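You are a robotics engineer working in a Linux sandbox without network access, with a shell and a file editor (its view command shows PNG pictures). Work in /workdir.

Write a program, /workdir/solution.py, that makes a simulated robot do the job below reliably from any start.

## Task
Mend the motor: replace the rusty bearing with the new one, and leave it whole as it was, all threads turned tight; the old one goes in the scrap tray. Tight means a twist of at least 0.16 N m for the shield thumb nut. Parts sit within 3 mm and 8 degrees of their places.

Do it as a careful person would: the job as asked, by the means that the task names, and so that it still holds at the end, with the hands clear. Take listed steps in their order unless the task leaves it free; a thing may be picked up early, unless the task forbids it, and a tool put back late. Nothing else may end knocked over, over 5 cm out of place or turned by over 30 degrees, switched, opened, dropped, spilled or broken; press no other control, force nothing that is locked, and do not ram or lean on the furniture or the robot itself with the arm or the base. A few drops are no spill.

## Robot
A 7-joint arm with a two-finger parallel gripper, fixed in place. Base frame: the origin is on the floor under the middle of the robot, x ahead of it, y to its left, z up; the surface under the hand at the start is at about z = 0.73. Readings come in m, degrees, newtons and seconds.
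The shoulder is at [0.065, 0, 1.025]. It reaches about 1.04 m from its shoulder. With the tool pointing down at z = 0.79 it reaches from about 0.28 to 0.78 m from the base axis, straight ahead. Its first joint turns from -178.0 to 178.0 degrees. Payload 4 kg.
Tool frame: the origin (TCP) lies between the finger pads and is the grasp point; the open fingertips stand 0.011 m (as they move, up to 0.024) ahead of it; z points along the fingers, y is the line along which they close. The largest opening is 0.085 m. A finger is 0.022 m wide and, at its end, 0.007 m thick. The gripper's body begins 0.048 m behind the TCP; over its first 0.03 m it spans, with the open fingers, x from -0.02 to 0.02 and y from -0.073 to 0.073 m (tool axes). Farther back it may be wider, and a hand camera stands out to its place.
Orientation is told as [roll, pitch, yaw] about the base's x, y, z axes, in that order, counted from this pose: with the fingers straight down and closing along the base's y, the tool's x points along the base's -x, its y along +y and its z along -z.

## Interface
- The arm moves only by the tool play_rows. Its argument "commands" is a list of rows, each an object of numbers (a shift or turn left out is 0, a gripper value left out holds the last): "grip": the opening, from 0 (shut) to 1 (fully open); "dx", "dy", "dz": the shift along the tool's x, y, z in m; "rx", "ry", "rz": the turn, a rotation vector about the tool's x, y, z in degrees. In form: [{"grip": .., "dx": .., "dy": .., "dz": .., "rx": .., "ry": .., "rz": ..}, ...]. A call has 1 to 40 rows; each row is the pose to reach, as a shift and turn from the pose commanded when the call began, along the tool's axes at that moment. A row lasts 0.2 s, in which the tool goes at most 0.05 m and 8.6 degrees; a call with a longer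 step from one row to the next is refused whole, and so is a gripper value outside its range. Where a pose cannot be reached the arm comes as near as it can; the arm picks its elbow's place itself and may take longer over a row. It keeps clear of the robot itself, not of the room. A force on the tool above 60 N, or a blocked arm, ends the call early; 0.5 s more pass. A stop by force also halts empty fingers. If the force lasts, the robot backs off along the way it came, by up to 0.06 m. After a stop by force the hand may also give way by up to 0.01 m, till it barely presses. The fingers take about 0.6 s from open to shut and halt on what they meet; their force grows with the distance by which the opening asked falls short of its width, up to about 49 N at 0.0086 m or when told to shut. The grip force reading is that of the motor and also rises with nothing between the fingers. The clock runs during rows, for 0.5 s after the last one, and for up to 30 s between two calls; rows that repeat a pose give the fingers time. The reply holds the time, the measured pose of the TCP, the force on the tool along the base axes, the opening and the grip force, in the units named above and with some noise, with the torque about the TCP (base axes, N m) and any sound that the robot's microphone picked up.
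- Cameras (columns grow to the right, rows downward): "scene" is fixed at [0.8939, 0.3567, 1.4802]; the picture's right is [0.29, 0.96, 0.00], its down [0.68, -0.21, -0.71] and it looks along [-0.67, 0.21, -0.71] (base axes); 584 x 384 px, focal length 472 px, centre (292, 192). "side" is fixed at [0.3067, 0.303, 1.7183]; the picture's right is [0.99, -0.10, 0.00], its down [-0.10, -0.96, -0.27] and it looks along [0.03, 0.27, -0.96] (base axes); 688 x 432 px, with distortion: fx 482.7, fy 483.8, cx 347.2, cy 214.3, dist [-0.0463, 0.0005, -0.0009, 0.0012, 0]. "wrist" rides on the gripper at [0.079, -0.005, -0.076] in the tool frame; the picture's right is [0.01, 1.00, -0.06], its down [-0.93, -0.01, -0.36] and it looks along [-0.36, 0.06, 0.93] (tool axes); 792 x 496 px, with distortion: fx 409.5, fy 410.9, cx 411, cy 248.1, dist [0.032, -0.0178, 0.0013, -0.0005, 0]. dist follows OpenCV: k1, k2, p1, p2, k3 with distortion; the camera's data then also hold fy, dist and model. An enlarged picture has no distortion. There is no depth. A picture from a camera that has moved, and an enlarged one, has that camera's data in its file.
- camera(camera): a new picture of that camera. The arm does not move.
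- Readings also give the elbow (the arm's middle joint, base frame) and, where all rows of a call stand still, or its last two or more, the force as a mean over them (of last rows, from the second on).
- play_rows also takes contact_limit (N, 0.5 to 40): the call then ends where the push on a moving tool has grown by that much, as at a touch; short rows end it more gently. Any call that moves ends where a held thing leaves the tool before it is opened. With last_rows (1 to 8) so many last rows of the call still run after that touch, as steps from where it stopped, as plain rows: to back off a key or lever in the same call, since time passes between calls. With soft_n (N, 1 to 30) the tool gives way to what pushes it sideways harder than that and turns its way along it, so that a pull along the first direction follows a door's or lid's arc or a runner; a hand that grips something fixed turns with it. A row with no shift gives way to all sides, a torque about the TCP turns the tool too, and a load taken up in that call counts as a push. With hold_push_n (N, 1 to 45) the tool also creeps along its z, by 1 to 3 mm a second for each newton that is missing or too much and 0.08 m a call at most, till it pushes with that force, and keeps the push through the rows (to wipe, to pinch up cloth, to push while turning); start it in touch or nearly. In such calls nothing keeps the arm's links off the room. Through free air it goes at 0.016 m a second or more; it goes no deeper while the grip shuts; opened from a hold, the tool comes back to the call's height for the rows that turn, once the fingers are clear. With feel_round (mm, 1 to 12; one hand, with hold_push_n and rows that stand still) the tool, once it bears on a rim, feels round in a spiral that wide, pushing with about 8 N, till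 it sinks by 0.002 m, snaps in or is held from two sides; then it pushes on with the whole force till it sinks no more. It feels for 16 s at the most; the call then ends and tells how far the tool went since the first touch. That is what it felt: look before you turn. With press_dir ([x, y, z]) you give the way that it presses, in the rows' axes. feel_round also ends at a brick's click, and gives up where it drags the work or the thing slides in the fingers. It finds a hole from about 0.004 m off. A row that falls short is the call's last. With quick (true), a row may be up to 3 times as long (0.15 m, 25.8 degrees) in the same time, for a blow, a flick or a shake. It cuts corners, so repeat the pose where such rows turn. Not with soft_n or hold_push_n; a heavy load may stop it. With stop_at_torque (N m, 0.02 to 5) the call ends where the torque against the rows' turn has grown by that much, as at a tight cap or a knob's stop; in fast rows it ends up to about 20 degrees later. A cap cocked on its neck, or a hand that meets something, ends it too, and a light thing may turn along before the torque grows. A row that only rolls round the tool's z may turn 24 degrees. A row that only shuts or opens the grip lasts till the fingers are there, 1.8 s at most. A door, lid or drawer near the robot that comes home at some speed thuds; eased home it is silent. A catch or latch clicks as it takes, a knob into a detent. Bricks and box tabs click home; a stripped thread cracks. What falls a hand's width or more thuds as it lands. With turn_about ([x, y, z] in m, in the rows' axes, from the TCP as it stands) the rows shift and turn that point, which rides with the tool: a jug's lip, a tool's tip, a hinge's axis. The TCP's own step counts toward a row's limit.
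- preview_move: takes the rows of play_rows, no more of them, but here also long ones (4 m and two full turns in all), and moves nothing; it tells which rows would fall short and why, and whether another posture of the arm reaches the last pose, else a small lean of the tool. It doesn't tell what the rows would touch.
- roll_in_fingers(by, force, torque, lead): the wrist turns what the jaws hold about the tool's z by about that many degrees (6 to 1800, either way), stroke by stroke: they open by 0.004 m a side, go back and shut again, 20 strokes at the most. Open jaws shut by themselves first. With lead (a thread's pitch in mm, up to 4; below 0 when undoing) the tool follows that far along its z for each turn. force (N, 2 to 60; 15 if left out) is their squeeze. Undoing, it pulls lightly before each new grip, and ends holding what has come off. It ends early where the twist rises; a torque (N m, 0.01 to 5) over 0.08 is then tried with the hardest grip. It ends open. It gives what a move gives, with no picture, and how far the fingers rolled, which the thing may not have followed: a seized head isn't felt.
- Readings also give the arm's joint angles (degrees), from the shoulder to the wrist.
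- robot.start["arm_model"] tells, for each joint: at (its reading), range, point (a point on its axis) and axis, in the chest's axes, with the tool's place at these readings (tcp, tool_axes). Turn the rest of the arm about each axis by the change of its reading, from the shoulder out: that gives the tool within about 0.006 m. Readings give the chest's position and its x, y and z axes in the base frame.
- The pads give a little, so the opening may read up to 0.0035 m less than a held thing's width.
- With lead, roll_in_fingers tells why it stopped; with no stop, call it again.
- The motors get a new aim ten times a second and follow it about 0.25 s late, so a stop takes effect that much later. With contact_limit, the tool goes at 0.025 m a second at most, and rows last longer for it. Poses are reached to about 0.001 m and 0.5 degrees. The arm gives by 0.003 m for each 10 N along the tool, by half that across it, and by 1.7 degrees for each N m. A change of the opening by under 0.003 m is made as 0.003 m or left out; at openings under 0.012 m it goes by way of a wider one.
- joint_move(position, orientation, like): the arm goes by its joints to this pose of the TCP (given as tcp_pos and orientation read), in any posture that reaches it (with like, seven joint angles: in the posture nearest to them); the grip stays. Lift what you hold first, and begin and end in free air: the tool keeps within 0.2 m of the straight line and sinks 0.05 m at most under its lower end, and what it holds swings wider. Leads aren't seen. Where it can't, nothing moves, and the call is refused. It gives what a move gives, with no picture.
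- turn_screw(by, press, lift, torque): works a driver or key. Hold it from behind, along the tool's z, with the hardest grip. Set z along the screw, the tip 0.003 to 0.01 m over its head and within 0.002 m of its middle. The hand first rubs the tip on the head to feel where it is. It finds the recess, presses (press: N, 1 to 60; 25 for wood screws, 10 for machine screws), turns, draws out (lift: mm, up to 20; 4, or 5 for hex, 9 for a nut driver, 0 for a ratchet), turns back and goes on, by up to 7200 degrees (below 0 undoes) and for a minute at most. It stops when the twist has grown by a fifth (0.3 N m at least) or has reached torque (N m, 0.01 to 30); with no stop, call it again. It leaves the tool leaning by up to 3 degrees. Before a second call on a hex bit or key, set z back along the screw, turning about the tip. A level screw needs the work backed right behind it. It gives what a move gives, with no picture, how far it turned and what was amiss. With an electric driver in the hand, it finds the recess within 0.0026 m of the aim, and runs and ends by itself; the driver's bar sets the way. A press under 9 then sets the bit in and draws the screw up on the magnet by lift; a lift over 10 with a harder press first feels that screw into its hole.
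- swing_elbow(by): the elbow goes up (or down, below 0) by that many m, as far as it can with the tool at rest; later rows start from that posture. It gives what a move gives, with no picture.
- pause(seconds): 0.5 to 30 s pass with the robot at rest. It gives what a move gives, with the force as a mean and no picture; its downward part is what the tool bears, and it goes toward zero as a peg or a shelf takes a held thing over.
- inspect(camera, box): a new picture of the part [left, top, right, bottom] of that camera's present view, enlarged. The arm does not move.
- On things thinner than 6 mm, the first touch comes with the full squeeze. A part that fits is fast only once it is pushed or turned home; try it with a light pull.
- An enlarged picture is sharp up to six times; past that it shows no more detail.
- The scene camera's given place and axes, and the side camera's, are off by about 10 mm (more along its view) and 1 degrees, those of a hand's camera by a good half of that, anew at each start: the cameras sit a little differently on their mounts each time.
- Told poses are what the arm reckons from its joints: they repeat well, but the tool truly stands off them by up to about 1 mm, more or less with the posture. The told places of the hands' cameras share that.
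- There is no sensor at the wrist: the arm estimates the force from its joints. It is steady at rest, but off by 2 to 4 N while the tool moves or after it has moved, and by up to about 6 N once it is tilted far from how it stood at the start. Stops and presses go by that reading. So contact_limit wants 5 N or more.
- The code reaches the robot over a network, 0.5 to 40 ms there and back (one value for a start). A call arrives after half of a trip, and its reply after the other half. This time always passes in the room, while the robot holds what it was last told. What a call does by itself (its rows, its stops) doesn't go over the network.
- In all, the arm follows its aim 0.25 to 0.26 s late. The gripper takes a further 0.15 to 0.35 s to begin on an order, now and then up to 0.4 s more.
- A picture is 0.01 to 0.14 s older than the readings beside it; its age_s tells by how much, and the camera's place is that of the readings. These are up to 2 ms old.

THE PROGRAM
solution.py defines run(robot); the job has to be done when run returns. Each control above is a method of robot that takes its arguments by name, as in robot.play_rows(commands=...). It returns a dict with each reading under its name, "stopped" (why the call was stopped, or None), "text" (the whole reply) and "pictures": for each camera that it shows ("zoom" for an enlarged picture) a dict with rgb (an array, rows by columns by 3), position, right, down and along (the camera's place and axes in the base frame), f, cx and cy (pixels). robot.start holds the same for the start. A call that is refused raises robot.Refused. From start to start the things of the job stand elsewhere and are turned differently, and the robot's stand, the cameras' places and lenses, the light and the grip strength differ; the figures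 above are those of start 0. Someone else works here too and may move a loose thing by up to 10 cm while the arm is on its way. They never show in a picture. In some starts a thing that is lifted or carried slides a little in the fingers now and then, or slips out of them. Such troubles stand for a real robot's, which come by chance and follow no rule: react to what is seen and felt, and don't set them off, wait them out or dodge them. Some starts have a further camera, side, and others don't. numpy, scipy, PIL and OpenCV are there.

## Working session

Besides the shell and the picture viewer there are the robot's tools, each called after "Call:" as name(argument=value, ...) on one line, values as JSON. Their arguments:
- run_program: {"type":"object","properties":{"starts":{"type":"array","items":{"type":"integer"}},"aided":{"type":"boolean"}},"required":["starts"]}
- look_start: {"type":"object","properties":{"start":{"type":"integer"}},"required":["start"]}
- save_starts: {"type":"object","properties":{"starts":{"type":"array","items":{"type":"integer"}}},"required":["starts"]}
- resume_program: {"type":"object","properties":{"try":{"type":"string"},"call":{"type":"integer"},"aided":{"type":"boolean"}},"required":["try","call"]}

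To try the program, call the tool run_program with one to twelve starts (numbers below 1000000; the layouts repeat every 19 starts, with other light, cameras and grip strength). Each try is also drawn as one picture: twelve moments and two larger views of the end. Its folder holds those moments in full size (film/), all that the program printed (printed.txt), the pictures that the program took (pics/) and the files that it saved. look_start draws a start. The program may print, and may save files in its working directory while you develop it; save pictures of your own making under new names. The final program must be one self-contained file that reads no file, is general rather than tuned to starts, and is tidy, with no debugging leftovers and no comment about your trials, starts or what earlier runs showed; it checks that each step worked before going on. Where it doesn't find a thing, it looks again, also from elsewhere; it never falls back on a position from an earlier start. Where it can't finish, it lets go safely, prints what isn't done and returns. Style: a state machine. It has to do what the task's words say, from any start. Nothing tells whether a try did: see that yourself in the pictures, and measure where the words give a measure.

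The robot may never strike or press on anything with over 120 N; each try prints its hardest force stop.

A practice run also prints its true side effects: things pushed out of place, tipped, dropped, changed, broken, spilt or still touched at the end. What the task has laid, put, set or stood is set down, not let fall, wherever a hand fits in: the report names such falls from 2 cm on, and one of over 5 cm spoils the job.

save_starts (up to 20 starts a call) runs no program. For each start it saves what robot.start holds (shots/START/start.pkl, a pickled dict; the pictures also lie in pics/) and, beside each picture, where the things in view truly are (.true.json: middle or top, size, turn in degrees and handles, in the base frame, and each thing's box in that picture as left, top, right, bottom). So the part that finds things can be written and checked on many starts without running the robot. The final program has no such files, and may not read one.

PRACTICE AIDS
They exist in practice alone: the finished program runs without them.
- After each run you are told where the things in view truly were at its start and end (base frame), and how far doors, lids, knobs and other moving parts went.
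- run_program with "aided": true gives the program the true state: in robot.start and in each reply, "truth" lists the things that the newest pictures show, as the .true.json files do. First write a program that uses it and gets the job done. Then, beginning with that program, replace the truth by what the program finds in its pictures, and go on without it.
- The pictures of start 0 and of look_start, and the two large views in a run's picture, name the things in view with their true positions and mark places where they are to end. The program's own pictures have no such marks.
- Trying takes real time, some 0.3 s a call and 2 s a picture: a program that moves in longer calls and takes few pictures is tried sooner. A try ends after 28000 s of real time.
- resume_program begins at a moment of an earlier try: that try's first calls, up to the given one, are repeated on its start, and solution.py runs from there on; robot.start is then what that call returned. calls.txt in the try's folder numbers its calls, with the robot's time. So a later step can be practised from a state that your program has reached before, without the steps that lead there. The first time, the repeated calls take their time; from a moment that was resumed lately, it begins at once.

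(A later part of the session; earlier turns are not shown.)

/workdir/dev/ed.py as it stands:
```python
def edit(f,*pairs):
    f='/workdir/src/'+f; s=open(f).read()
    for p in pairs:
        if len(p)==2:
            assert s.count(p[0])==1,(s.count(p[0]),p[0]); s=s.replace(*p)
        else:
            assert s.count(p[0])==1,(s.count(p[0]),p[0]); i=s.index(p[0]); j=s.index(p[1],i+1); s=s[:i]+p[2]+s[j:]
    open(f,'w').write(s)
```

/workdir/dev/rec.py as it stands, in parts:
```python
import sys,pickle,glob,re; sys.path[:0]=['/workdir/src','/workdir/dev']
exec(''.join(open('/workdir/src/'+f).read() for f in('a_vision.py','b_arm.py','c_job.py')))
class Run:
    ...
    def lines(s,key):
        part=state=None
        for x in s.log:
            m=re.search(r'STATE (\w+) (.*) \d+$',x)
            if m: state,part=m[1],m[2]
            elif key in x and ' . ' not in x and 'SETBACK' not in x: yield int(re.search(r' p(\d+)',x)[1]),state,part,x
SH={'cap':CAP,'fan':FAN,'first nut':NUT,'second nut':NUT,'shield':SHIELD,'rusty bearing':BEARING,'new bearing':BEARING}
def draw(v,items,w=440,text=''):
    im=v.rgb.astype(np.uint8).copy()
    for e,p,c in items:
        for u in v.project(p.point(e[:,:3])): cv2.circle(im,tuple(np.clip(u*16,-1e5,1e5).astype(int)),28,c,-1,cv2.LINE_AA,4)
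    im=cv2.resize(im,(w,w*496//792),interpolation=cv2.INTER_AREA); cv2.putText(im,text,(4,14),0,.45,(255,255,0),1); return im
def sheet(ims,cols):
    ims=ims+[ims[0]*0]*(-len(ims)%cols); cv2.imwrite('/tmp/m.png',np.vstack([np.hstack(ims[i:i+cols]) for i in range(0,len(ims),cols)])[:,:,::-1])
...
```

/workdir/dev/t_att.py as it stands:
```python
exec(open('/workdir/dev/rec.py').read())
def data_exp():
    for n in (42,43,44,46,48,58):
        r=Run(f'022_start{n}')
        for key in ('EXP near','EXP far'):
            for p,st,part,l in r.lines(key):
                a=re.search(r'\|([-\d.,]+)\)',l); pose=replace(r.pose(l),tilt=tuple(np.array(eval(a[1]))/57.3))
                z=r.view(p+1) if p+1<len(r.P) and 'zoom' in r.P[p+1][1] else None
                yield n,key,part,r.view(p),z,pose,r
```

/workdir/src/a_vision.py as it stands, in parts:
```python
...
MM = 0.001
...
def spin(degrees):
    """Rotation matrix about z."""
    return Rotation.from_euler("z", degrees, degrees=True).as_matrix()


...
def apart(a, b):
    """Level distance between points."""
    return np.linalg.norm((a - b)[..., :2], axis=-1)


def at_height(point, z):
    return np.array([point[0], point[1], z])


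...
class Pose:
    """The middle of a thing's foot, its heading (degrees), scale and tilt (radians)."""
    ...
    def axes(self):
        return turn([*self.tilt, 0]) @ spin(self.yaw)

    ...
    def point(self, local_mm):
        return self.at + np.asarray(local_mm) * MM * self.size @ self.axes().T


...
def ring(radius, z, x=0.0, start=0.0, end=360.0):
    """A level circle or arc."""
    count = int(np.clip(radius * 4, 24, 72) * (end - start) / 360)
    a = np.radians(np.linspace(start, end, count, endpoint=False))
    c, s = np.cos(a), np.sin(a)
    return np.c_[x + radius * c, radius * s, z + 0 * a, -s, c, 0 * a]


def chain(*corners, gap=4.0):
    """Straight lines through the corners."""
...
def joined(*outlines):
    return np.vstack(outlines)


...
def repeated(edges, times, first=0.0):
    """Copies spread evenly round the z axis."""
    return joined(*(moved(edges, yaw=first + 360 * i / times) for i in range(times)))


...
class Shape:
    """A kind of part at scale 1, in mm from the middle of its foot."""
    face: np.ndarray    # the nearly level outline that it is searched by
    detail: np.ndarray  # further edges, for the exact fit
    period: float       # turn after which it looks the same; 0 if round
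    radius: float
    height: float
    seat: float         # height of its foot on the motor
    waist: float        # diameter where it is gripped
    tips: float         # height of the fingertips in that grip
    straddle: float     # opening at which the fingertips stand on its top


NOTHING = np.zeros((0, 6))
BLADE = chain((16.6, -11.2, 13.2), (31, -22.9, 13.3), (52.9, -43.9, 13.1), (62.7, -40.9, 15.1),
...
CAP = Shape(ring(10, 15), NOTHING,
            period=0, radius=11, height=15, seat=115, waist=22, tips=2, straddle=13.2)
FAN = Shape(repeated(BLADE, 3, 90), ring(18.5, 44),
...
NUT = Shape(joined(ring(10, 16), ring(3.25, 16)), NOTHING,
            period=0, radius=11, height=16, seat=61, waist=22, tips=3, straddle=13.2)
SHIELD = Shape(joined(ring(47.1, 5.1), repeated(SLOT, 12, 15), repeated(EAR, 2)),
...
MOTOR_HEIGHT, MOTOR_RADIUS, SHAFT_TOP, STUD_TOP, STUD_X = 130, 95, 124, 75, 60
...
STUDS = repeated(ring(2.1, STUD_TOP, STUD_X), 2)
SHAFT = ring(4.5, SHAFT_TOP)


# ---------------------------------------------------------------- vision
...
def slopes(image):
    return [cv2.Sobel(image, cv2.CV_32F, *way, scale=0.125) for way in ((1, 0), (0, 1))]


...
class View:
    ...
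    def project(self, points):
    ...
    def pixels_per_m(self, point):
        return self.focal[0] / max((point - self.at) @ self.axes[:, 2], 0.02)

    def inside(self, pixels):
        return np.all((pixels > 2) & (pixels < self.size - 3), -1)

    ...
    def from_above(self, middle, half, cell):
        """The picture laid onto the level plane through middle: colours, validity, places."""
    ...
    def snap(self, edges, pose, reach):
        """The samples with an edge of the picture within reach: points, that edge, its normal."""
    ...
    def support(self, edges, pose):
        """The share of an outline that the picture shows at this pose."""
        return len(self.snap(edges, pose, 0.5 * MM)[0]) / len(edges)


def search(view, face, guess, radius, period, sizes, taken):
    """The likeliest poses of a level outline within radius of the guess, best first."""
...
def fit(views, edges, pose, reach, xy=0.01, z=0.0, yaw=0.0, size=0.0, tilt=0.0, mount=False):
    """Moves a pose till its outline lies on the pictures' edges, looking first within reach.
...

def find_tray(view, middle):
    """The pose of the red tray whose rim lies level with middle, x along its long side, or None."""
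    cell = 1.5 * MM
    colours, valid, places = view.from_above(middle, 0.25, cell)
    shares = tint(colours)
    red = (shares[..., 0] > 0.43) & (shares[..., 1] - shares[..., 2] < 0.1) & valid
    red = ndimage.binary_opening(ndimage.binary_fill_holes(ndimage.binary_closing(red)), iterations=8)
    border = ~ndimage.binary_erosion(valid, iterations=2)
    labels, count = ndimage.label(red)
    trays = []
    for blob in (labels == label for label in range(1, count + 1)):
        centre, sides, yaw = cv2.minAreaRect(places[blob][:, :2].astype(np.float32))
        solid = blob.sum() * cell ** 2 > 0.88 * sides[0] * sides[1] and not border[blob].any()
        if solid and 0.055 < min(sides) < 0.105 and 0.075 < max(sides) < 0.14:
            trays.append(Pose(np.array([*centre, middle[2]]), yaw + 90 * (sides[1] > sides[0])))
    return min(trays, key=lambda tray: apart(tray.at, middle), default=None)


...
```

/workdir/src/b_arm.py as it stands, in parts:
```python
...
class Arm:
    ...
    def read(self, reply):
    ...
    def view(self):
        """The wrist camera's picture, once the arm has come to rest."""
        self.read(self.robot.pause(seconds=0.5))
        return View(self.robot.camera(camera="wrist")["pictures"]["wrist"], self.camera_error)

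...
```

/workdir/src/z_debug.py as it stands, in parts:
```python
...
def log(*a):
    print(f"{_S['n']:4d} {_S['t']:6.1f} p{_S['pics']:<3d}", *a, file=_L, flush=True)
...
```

View /tmp/m.png

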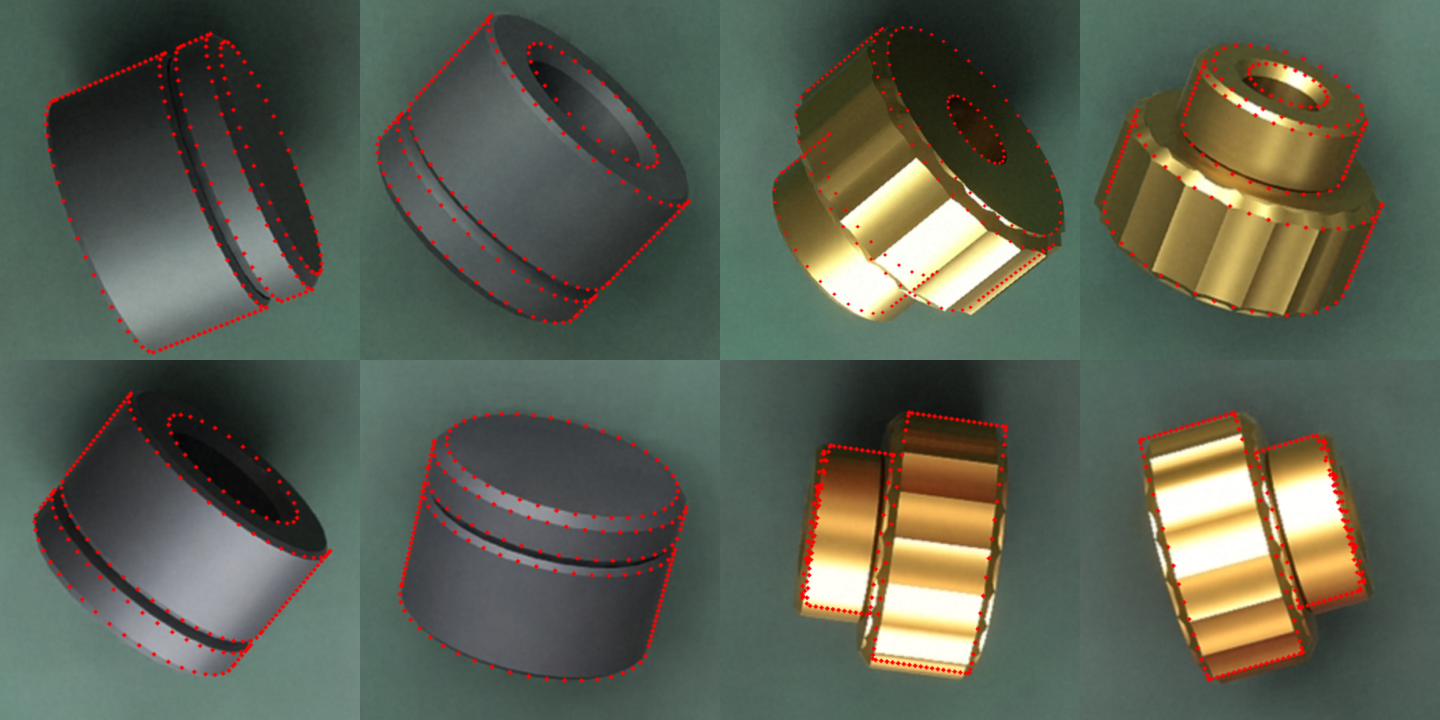

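```bash
cd /workdir; cat > /tmp/e.py <<'E'
exec(open('/workdir/dev/ed.py').read())
edit('a_vision.py',
('''stand on its top
''','''stand on its top
    barrels: tuple = ()  # of a part that can land any way up: (radius, low, high) of each
    underside: np.ndarray = None
'''),
('tips=2, straddle=13.2)','''tips=2, straddle=13.2,
            barrels=((11, 0.4, 10), (11, 11.3, 14)), underside=joined(ring(7, 0), ring(6, 1)))'''),
('tips=3, straddle=13.2)','''tips=3, straddle=13.2,
            barrels=((7.5, 0.6, 6), (11.1, 6.8, 15.2)), underside=joined(ring(6.7, 0), ring(3.9, 0)))'''),
('''SHAFT = ring(4.5, SHAFT_TOP)
''','''SHAFT = ring(4.5, SHAFT_TOP)
LUMP = joined(*(ring(r, 10) for r in range(9, 14)))  # a nut or the cap, whichever way up
'''),
('def find_tray(','''def outline_from(view, shape, pose):
    """The edges of a part made of barrels that show toward the camera."""
    eye = (view.at - pose.point([0, 0, shape.height / 2])) @ pose.axes()
    flanks = joined(*(chain((0, r, low), (0, r, high), gap=1) for r, low, high in shape.barrels))
    rims = [ring(r, z) for r, *ends in shape.barrels for z in ends]
    edges = joined(repeated(flanks, 2, math.degrees(math.atan2(eye[1], eye[0]))), *rims)
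    x, y, z = (edges[:, None, :3] + np.arange(1, 20)[:, None] * eye / np.linalg.norm(eye)).T
    hidden = np.any([(np.hypot(x, y) < r - 0.2) & (low < z) & (z < high)
                     for r, low, high in shape.barrels], axis=(0, 1))
    facing = eye[2] / np.linalg.norm(eye)
    return joined(edges[~hidden], shape.face if facing > 0.15 else shape.underside if facing < -0.15 else NOTHING)


def attitude(view, shape, centre, size):
    """How a part made of barrels lies near centre: (share of its outline that shows, pose)."""
    def tried(tilt):
        pose = Pose(centre, 0, size, tuple(tilt[:2]))
        pose = replace(pose, at=pose.point([0, 0, -shape.height / 2]))
        edges = outline_from(view, shape, pose)
        pose = fit([view], edges, pose, 3 * MM, z=0.005, tilt=0.1 * (abs(pose.axes()[2, 2]) < 0.5))
        return view.support(edges, pose), pose

    lying = [spin(heading) @ [math.pi / 2, 0, 0] for heading in range(0, 360, 20)]
    return max(map(tried, [(0, 0), (math.pi, 0), *lying]), key=lambda trial: trial[0])


def find_tray('''))
E
python3 /tmp/e.py; cd dev; cat >> t_att.py <<'E'
def data_up():
    for d in sorted(glob.glob('/workdir/runs/019*')+glob.glob('/workdir/runs/017*')):
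        r=Run(d.split('/')[-1])
        for p,st,part,l in r.lines(' locate ('):
            if part in('cap','first nut','second nut') and st=='fetch':
                pose=r.pose(l)
                if '180)]' in l: pose=Pose(at_height(pose.at,r.motor.at[2]+.015),0,pose.size,(math.pi,0))
                yield d[-7:],'up near',part,r.view(p-1),r.view(p),pose,r
def one(a):
    n,key,part,v,z,pose=a; sh=SH[part]; rng=np.random.default_rng(0)
    c=pose.point([0,0,sh.height/2]); g=c+np.r_[rng.normal(0,1.2*MM,2),0]
    s,p=attitude(z,sh,g,pose.size); s2,_=attitude(z,NUT if sh is CAP else CAP,g,pose.size)
    ang=math.degrees(math.acos(np.clip(p.axes()[:,2]@pose.axes()[:,2],-1,1)))
    rank=-1;off=0
    if key=='EXP far':
        d=[apart(q.at,c) for q in search(v,LUMP,Pose(at_height(c,c[2]-.01)+[.03,.02,0],0,pose.size),.16,0,(1,),())]; rank=int(np.argmin(d)); off=min(d)*1000
    return n,key,part[-3:],round(pose.axes()[2,2]),s,s2,ang,(p.point([0,0,sh.height/2])-c)[2]*1000,rank,off
if __name__=='__main__' and len(sys.argv)>1:
    import multiprocessing,time,itertools
    D=[a[:6] for a in itertools.chain(data_exp(),data_up()) if a[4] is not None]
    t=time.time(); one(D[0]); print(len(D),time.time()-t)
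    def f(i): return one(D[i])
    O=multiprocessing.Pool(6).map(f,range(len(D)))
    for k in sorted({o[1:4] for o in O}):
        G=np.array([o[4:] for o in O if o[1:4]==k]); print(k,len(G),'sup',np.percentile(G[:,0],[0,50]).round(2),'other',np.percentile(G[:,1],[50,100]).round(2),'margin %.2f'%(G[:,0]-G[:,1]).min(),'ang',np.sort(G[:,2])[-3:].round(),'dz',np.percentile(G[:,3],[0,50,100]).round(1),'rank',G[:,4].max(),'off %.1f'%G[:,5].max())
E
OMP_NUM_THREADS=1 python3 t_att.py go
```

```text
99 0.6707651615142822
('EXP far', 'cap', 0) 6 sup [0.6  0.67] other [0.41 0.51] margin 0.20 ang [1. 2. 2.] dz [-0.5  1.3  3.7] rank 3.0 off 102.9
('EXP far', 'cap', 1) 6 sup [0.64 0.68] other [0.52 0.65] margin 0.05 ang [0. 0. 0.] dz [-23.1 -21.1 -19.4] rank 5.0 off 2.2
('EXP far', 'nut', 0) 6 sup [0.5 0.6] other [0.38 0.46] margin 0.04 ang [2. 6. 9.] dz [-2.6  1.5  2.4] rank 3.0 off 54.0
('EXP far', 'nut', 1) 6 sup [0.72 0.81] other [0.68 0.71] margin 0.04 ang [0. 0. 0.] dz [-1.2 -0.5  0.5] rank 3.0 off 2.7
('EXP near', 'cap', 0) 12 sup [0.64 0.76] other [0.55 0.68] margin 0.10 ang [1. 1. 2.] dz [-0.7 -0.1  2.2] rank -1.0 off 0.0
('EXP near', 'nut', 0) 12 sup [0.62 0.75] other [0.42 0.48] margin 0.19 ang [3. 3. 4.] dz [-2.1 -0.1  2.2] rank -1.0 off 0.0
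('up near', 'cap', -1) 5 sup [0.48 0.51] other [0.46 0.5 ] margin 0.03 ang [180. 180. 180.] dz [-7.9 -4.5 -4.5] rank -1.0 off 0.0
('up near', 'cap', 1) 14 sup [0.62 0.88] other [0.57 0.62] margin 0.05 ang [0. 0. 0.] dz [-10.3  -0.3   0.1] rank -1.0 off 0.0
('up near', 'nut', 1) 32 sup [0.72 0.82] other [0.62 0.7 ] margin 0.09 ang [0. 0. 0.] dz [-9.1 -0.2  0.4] rank -1.0 off 0.0
```

```bash
cd /workdir/dev; cat > /tmp/v.py <<'E'
exec(open('/workdir/dev/t_att.py').read())
import itertools
def tile(z,sh,p,text):
    im=cv2.resize(z.rgb.astype(np.uint8),None,fx=2,fy=2); e=outline_from(z,sh,p); k=z.pixels_per_m(p.at)*0.036
    ok=z.snap(e,p,.5*MM)[0]
    for pts,col in((e[:,:3],(255,0,0)),(ok,(0,255,255))):
        for u in z.project(p.point(pts)): cv2.circle(im,tuple(((u*2+.5)*16).astype(int)),int(k/8),col,-1,cv2.LINE_AA,4)
    c=z.project(p.point([0,0,8]))*2
    im=cv2.resize(cv2.getRectSubPix(im,(int(2*k),int(2*k)),tuple(map(float,c))),(280,280),interpolation=cv2.INTER_AREA); cv2.putText(im,text,(3,14),0,.45,(255,255,0),1); return im
ims=[];cnt={}
for n,key,part,v,z,pose,r in itertools.chain(data_exp(),data_up()):
    if z is None: continue
    sh=SH[part]; c=pose.point([0,0,sh.height/2]); az=round(pose.axes()[2,2])
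    if az==0: continue
    s,p=attitude(z,sh,c,pose.size); dz=(p.point([0,0,sh.height/2])-c)[2]*1000
    k=(key,part[-3:],az)
    if (abs(dz)>3 or az<0) and cnt.get(k,0)<2: cnt[k]=cnt.get(k,0)+1; ims.append(tile(z,sh,p,f'{n} {key} {s:.2f} dz{dz:.0f} {p.axes()[2,2]:.0f}'))
sheet(ims,4)
E
OMP_NUM_THREADS=1 python3 /tmp/v.py
```

```text
(no output)
```

View /tmp/m.png

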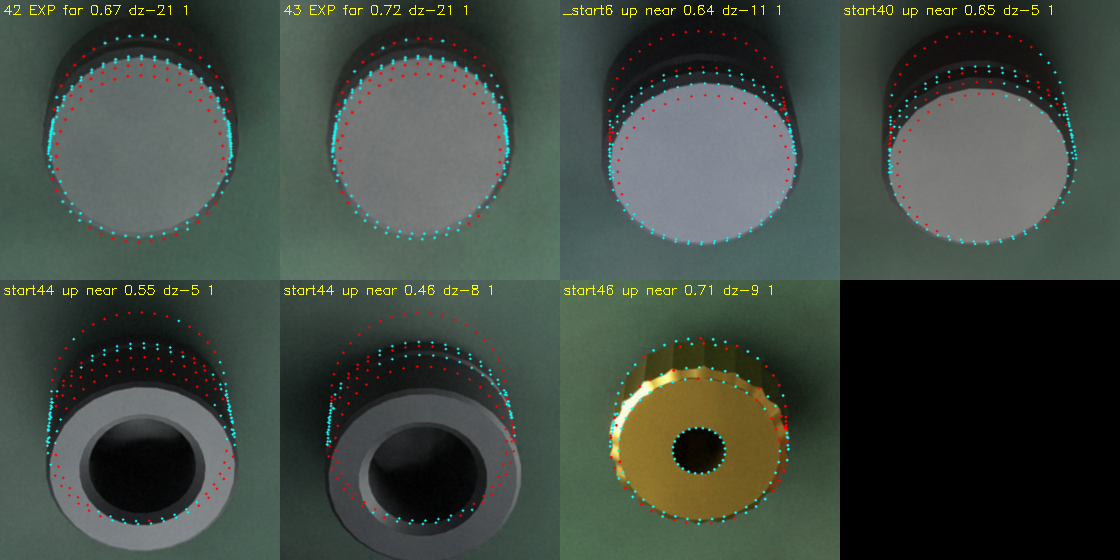

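```bash
cd /workdir; cat > /tmp/e.py <<'E'
exec(open('/workdir/dev/ed.py').read())
edit('a_vision.py',
('LUMP = joined(*(ring(r, 10) for r in range(9, 14)))  # a nut or the cap, whichever way up\n',''),
('def attitude(','def find_tray(','''def attitudes(view, shape, guess, radius, taken=()):
    """For each way that a part made of barrels can lie: (support, pose) of its best match, best first."""
    middle, matches = np.array([0, 0, shape.height / 2]), []
    lying = [spin(heading)[:2, 0] * math.pi / 2 for heading in range(0, 360, 20)]
    for tilt in [(0, 0), (math.pi, 0), *lying]:
        pose = Pose(guess.point(middle), 0, guess.size, tuple(tilt))
        pose = replace(pose, at=pose.point(-middle))
        edges, axes = outline_from(view, shape, pose), pose.axes()
        level = np.c_[edges[:, :3] @ axes.T, edges[:, 3:] @ axes.T]
        peak = search(view, level, replace(pose, tilt=(0, 0)), radius, 0, (1,), taken)[0]
        pose = fit([view], edges, replace(pose, at=peak.at), MM, z=0.004, tilt=0.1 * (abs(axes[2, 2]) < 0.5))
        matches.append((view.support(edges, pose), pose))
    return sorted(matches, key=lambda match: -match[0])


'''))
E
python3 /tmp/e.py; cd dev; python3 - <<'E'
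s=open('t_att.py').read()
i=s.index('    c=pose.point([0,0,sh.height/2]); g='); j=s.index('    return n,key,part[-3:]')
s=s[:i]+'''    c=pose.point([0,0,sh.height/2]); g=replace(pose,at=pose.at+np.r_[rng.normal(0,2*MM,2),0])
    A=attitudes(z,sh,g,.01); s,p=A[0]; s2,_=attitudes(z,NUT if sh is CAP else CAP,g,.01)[0]
    ang=math.degrees(math.acos(np.clip(p.axes()[:,2]@pose.axes()[:,2],-1,1)))
    rank=-1;off=s-max(a for a,q in A if q.axes()[:,2]@pose.axes()[:,2]<.8)
    if key=='EXP far':
        d=[apart(q.point([0,0,8]),c) for _,q in attitudes(v,sh,replace(pose,at=pose.at+spin(n*77)@[.08,0,0]),.16)]; rank=next((i for i,x in enumerate(d) if x<.008),99)
'''+s[j:]
s=s.replace("'rank',G[:,4].max(),'off %.1f'%G[:,5].max()","'rank',G[:,4].astype(int)[:6],'attmargin %.2f'%G[:,5].min()")
open('t_att.py','w').write(s)
E
OMP_NUM_THREADS=1 python3 t_att.py go
```

```text
99 0.8631634712219238
('EXP far', 'cap', 0) 6 sup [0.44 0.56] other [0.38 0.53] margin 0.08 ang [5. 5. 8.] dz [-3.4  0.   1. ] rank [99  2  1  6  2 99] attmargin 0.03
('EXP far', 'cap', 1) 6 sup [0.62 0.7 ] other [0.66 0.72] margin -0.01 ang [0. 0. 0.] dz [-10.1  -9.1  -0.1] rank [99 99 99 99 99 99] attmargin 0.22
('EXP far', 'nut', 0) 6 sup [0.38 0.52] other [0.35 0.47] margin 0.04 ang [3. 6. 9.] dz [-2.4  0.3  3. ] rank [ 2  9  5 99 99 99] attmargin 0.02
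('EXP far', 'nut', 1) 6 sup [0.72 0.8 ] other [0.65 0.7 ] margin 0.07 ang [0. 0. 0.] dz [-1.1 -0.4  0.5] rank [0 0 0 0 0 1] attmargin 0.42
('EXP near', 'cap', 0) 12 sup [0.46 0.76] other [0.49 0.61] margin 0.14 ang [4. 5. 6.] dz [-3.1 -0.2  2.3] rank [-1 -1 -1 -1 -1 -1] attmargin 0.10
('EXP near', 'nut', 0) 12 sup [0.57 0.74] other [0.41 0.49] margin 0.09 ang [2. 2. 2.] dz [-3.5 -0.4  0.6] rank [-1 -1 -1 -1 -1 -1] attmargin 0.06
('up near', 'cap', -1) 5 sup [0.82 0.86] other [0.56 0.62] margin 0.25 ang [0. 0. 0.] dz [0.5 0.7 0.9] rank [-1 -1 -1 -1 -1] attmargin 0.12
('up near', 'cap', 1) 14 sup [0.85 0.88] other [0.66 0.71] margin 0.14 ang [0. 0. 0.] dz [-0.4 -0.   0.4] rank [-1 -1 -1 -1 -1 -1] attmargin 0.33
('up near', 'nut', 1) 32 sup [0.73 0.82] other [0.6 0.7] margin 0.09 ang [0. 0. 0.] dz [-9.  -0.1  0.4] rank [-1 -1 -1 -1 -1 -1] attmargin 0.31
```

```bash
cd /workdir/dev; cat > /tmp/v.py <<'E'
exec(open('/workdir/dev/t_att.py').read())
def lumps(view, middle, radius, taken, count=6):
    colours, valid, places = view.from_above(middle, radius + 0.03, MM)
    gx, gy = slopes(np.log(colours + 15))
    field = ((gx + 1j * gy) ** 2).sum(-1)
    field = field / (np.abs(field) + K ** 2) * valid
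    offsets = np.add(*np.meshgrid(np.arange(-26, 27), 1j * np.arange(-26, 27))) + 1e-6
    r = np.abs(offsets); sect=[]
    for i in range(6):
        k = (r > 7) & (r < 14.5) & (np.abs(np.angle(offsets * np.exp(-1j * i * math.pi / 3))) < math.pi / 5)
        w = (offsets / r) ** 2 * k / k.sum()
        sect.append(cv2.filter2D(field.real, -1, w.real) + cv2.filter2D(field.imag, -1, w.imag) + W0*cv2.filter2D(np.abs(field), -1, k/k.sum()))
    k = (r > 18) & (r < 26)
    score = np.sort(sect, 0)[:NS].mean(0) - W * cv2.filter2D(np.abs(field), -1, k / k.sum())
    score[(apart(places, middle) > radius)|~valid] = -9
    for at, rr in taken: score[apart(places, at) < rr] = -9
    out = []
    for _ in range(count):
        peak = np.unravel_index(score.argmax(), score.shape); out.append(places[peak]); score[apart(places, places[peak]) < .018] = -9
    return out
D=[(n,part,v,pose.point([0,0,9]),r) for n,key,part,v,z,pose,r in data_exp() if key=='EXP far']
r=Run('019_start46'); D+=[(46,'nut',r.view(i),np.array([.422,.505,.754]),r) for i in range(128,134)]
D=[d for d in D if d[2].inside(d[2].project(d[3]))]
for K,W,NS,W0 in((.03,0,6,0),(.03,.5,6,0),(.03,.5,3,0),(.03,1,3,1),(.03,1.5,3,1),(.015,1,3,1),(.06,1,3,1),(.03,1,6,1),(.03,1,3,.5)):
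    R=[]
    for n,part,v,c,r in D:
        d=[apart(q,c) for q in lumps(v,c+[.03,.02,0],.16,(),12)]; R.append(int(np.argmin(d)) if min(d)<.008 else 99)
    print(K,W,NS,W0,*R)
E
OMP_NUM_THREADS=1 python3 /tmp/v.py
```

```text
0.03 0 6 0 1 99 0 1 0 0 1 0 0 1 0 0 1 0 0 0 0 0 1 99 0 1 0 0 1 0 0 1 99 1 1 2 1 0 1 1 0 0 0 0 0
0.03 0.5 6 0 1 99 0 1 0 0 1 0 0 1 0 0 1 0 0 0 0 0 1 1 1 1 0 0 1 0 0 1 99 1 1 1 1 0 0 0 0 0 0 0 0
0.03 0.5 3 0 1 1 0 1 0 0 1 0 0 1 0 0 1 0 0 0 0 0 1 3 0 1 0 0 1 0 0 1 99 1 1 1 1 0 0 1 0 0 0 0 0
0.03 1 3 1 1 0 0 1 0 0 1 0 0 1 0 0 1 0 0 0 0 0 1 99 0 1 0 0 1 0 1 1 99 1 1 1 1 0 0 0 0 0 0 0 0
0.03 1.5 3 1 1 0 0 0 0 0 1 0 0 0 0 0 1 0 0 0 0 0 1 99 0 1 0 0 1 0 1 1 99 1 1 1 1 0 0 0 0 0 0 0 0
0.015 1 3 1 1 0 0 1 0 0 1 0 0 1 0 0 1 0 0 0 0 0 1 1 0 1 0 0 1 0 1 1 99 1 1 1 1 0 0 0 0 0 0 0 0
0.06 1 3 1 1 99 0 1 0 0 1 99 0 1 0 0 1 0 0 0 0 0 1 99 0 1 0 0 1 0 1 1 1 1 1 1 1 0 0 0 0 0 0 0 0
0.03 1 6 1 1 0 0 1 0 0 1 0 0 1 0 0 1 0 0 0 0 0 1 0 0 1 0 0 1 0 0 1 99 1 1 1 1 0 0 0 0 0 0 0 0
0.03 1 3 0.5 1 0 0 1 0 0 1 0 0 1 0 0 1 0 0 0 0 0 1 1 0 1 0 0 1 0 0 1 99 1 1 1 1 0 0 0 0 0 0 0 0
```

```bash
cd /workdir/dev; python3 - <<'E'
s=open('/tmp/v.py').read(); s=s[:s.index('for K,W,NS,W0')]+'''
K,W,NS,W0=.025,1,3,.5; ims=[]
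for i in (1,19,32,33):
    n,part,v,c,r=D[i]; L=lumps(v,c+[.03,.02,0],.16,(),5); print(n,part,[round(apart(q,c)*1000) for q in L])
    ims.append(draw(v,[(ring(16,0)[::2],Pose(q),(255,60*j,0)) for j,q in enumerate(L)],640))
sheet(ims,2)
'''
open('/tmp/v2.py','w').write(s)
E
python3 /tmp/v2.py
```

```text
42 cap [4, 102, 109, 121, 161]
46 cap [93, 2, 160, 116, 115]
58 cap [103, 1, 101, 146, 75]
58 second nut [1, 17, 134, 111, 125]
```

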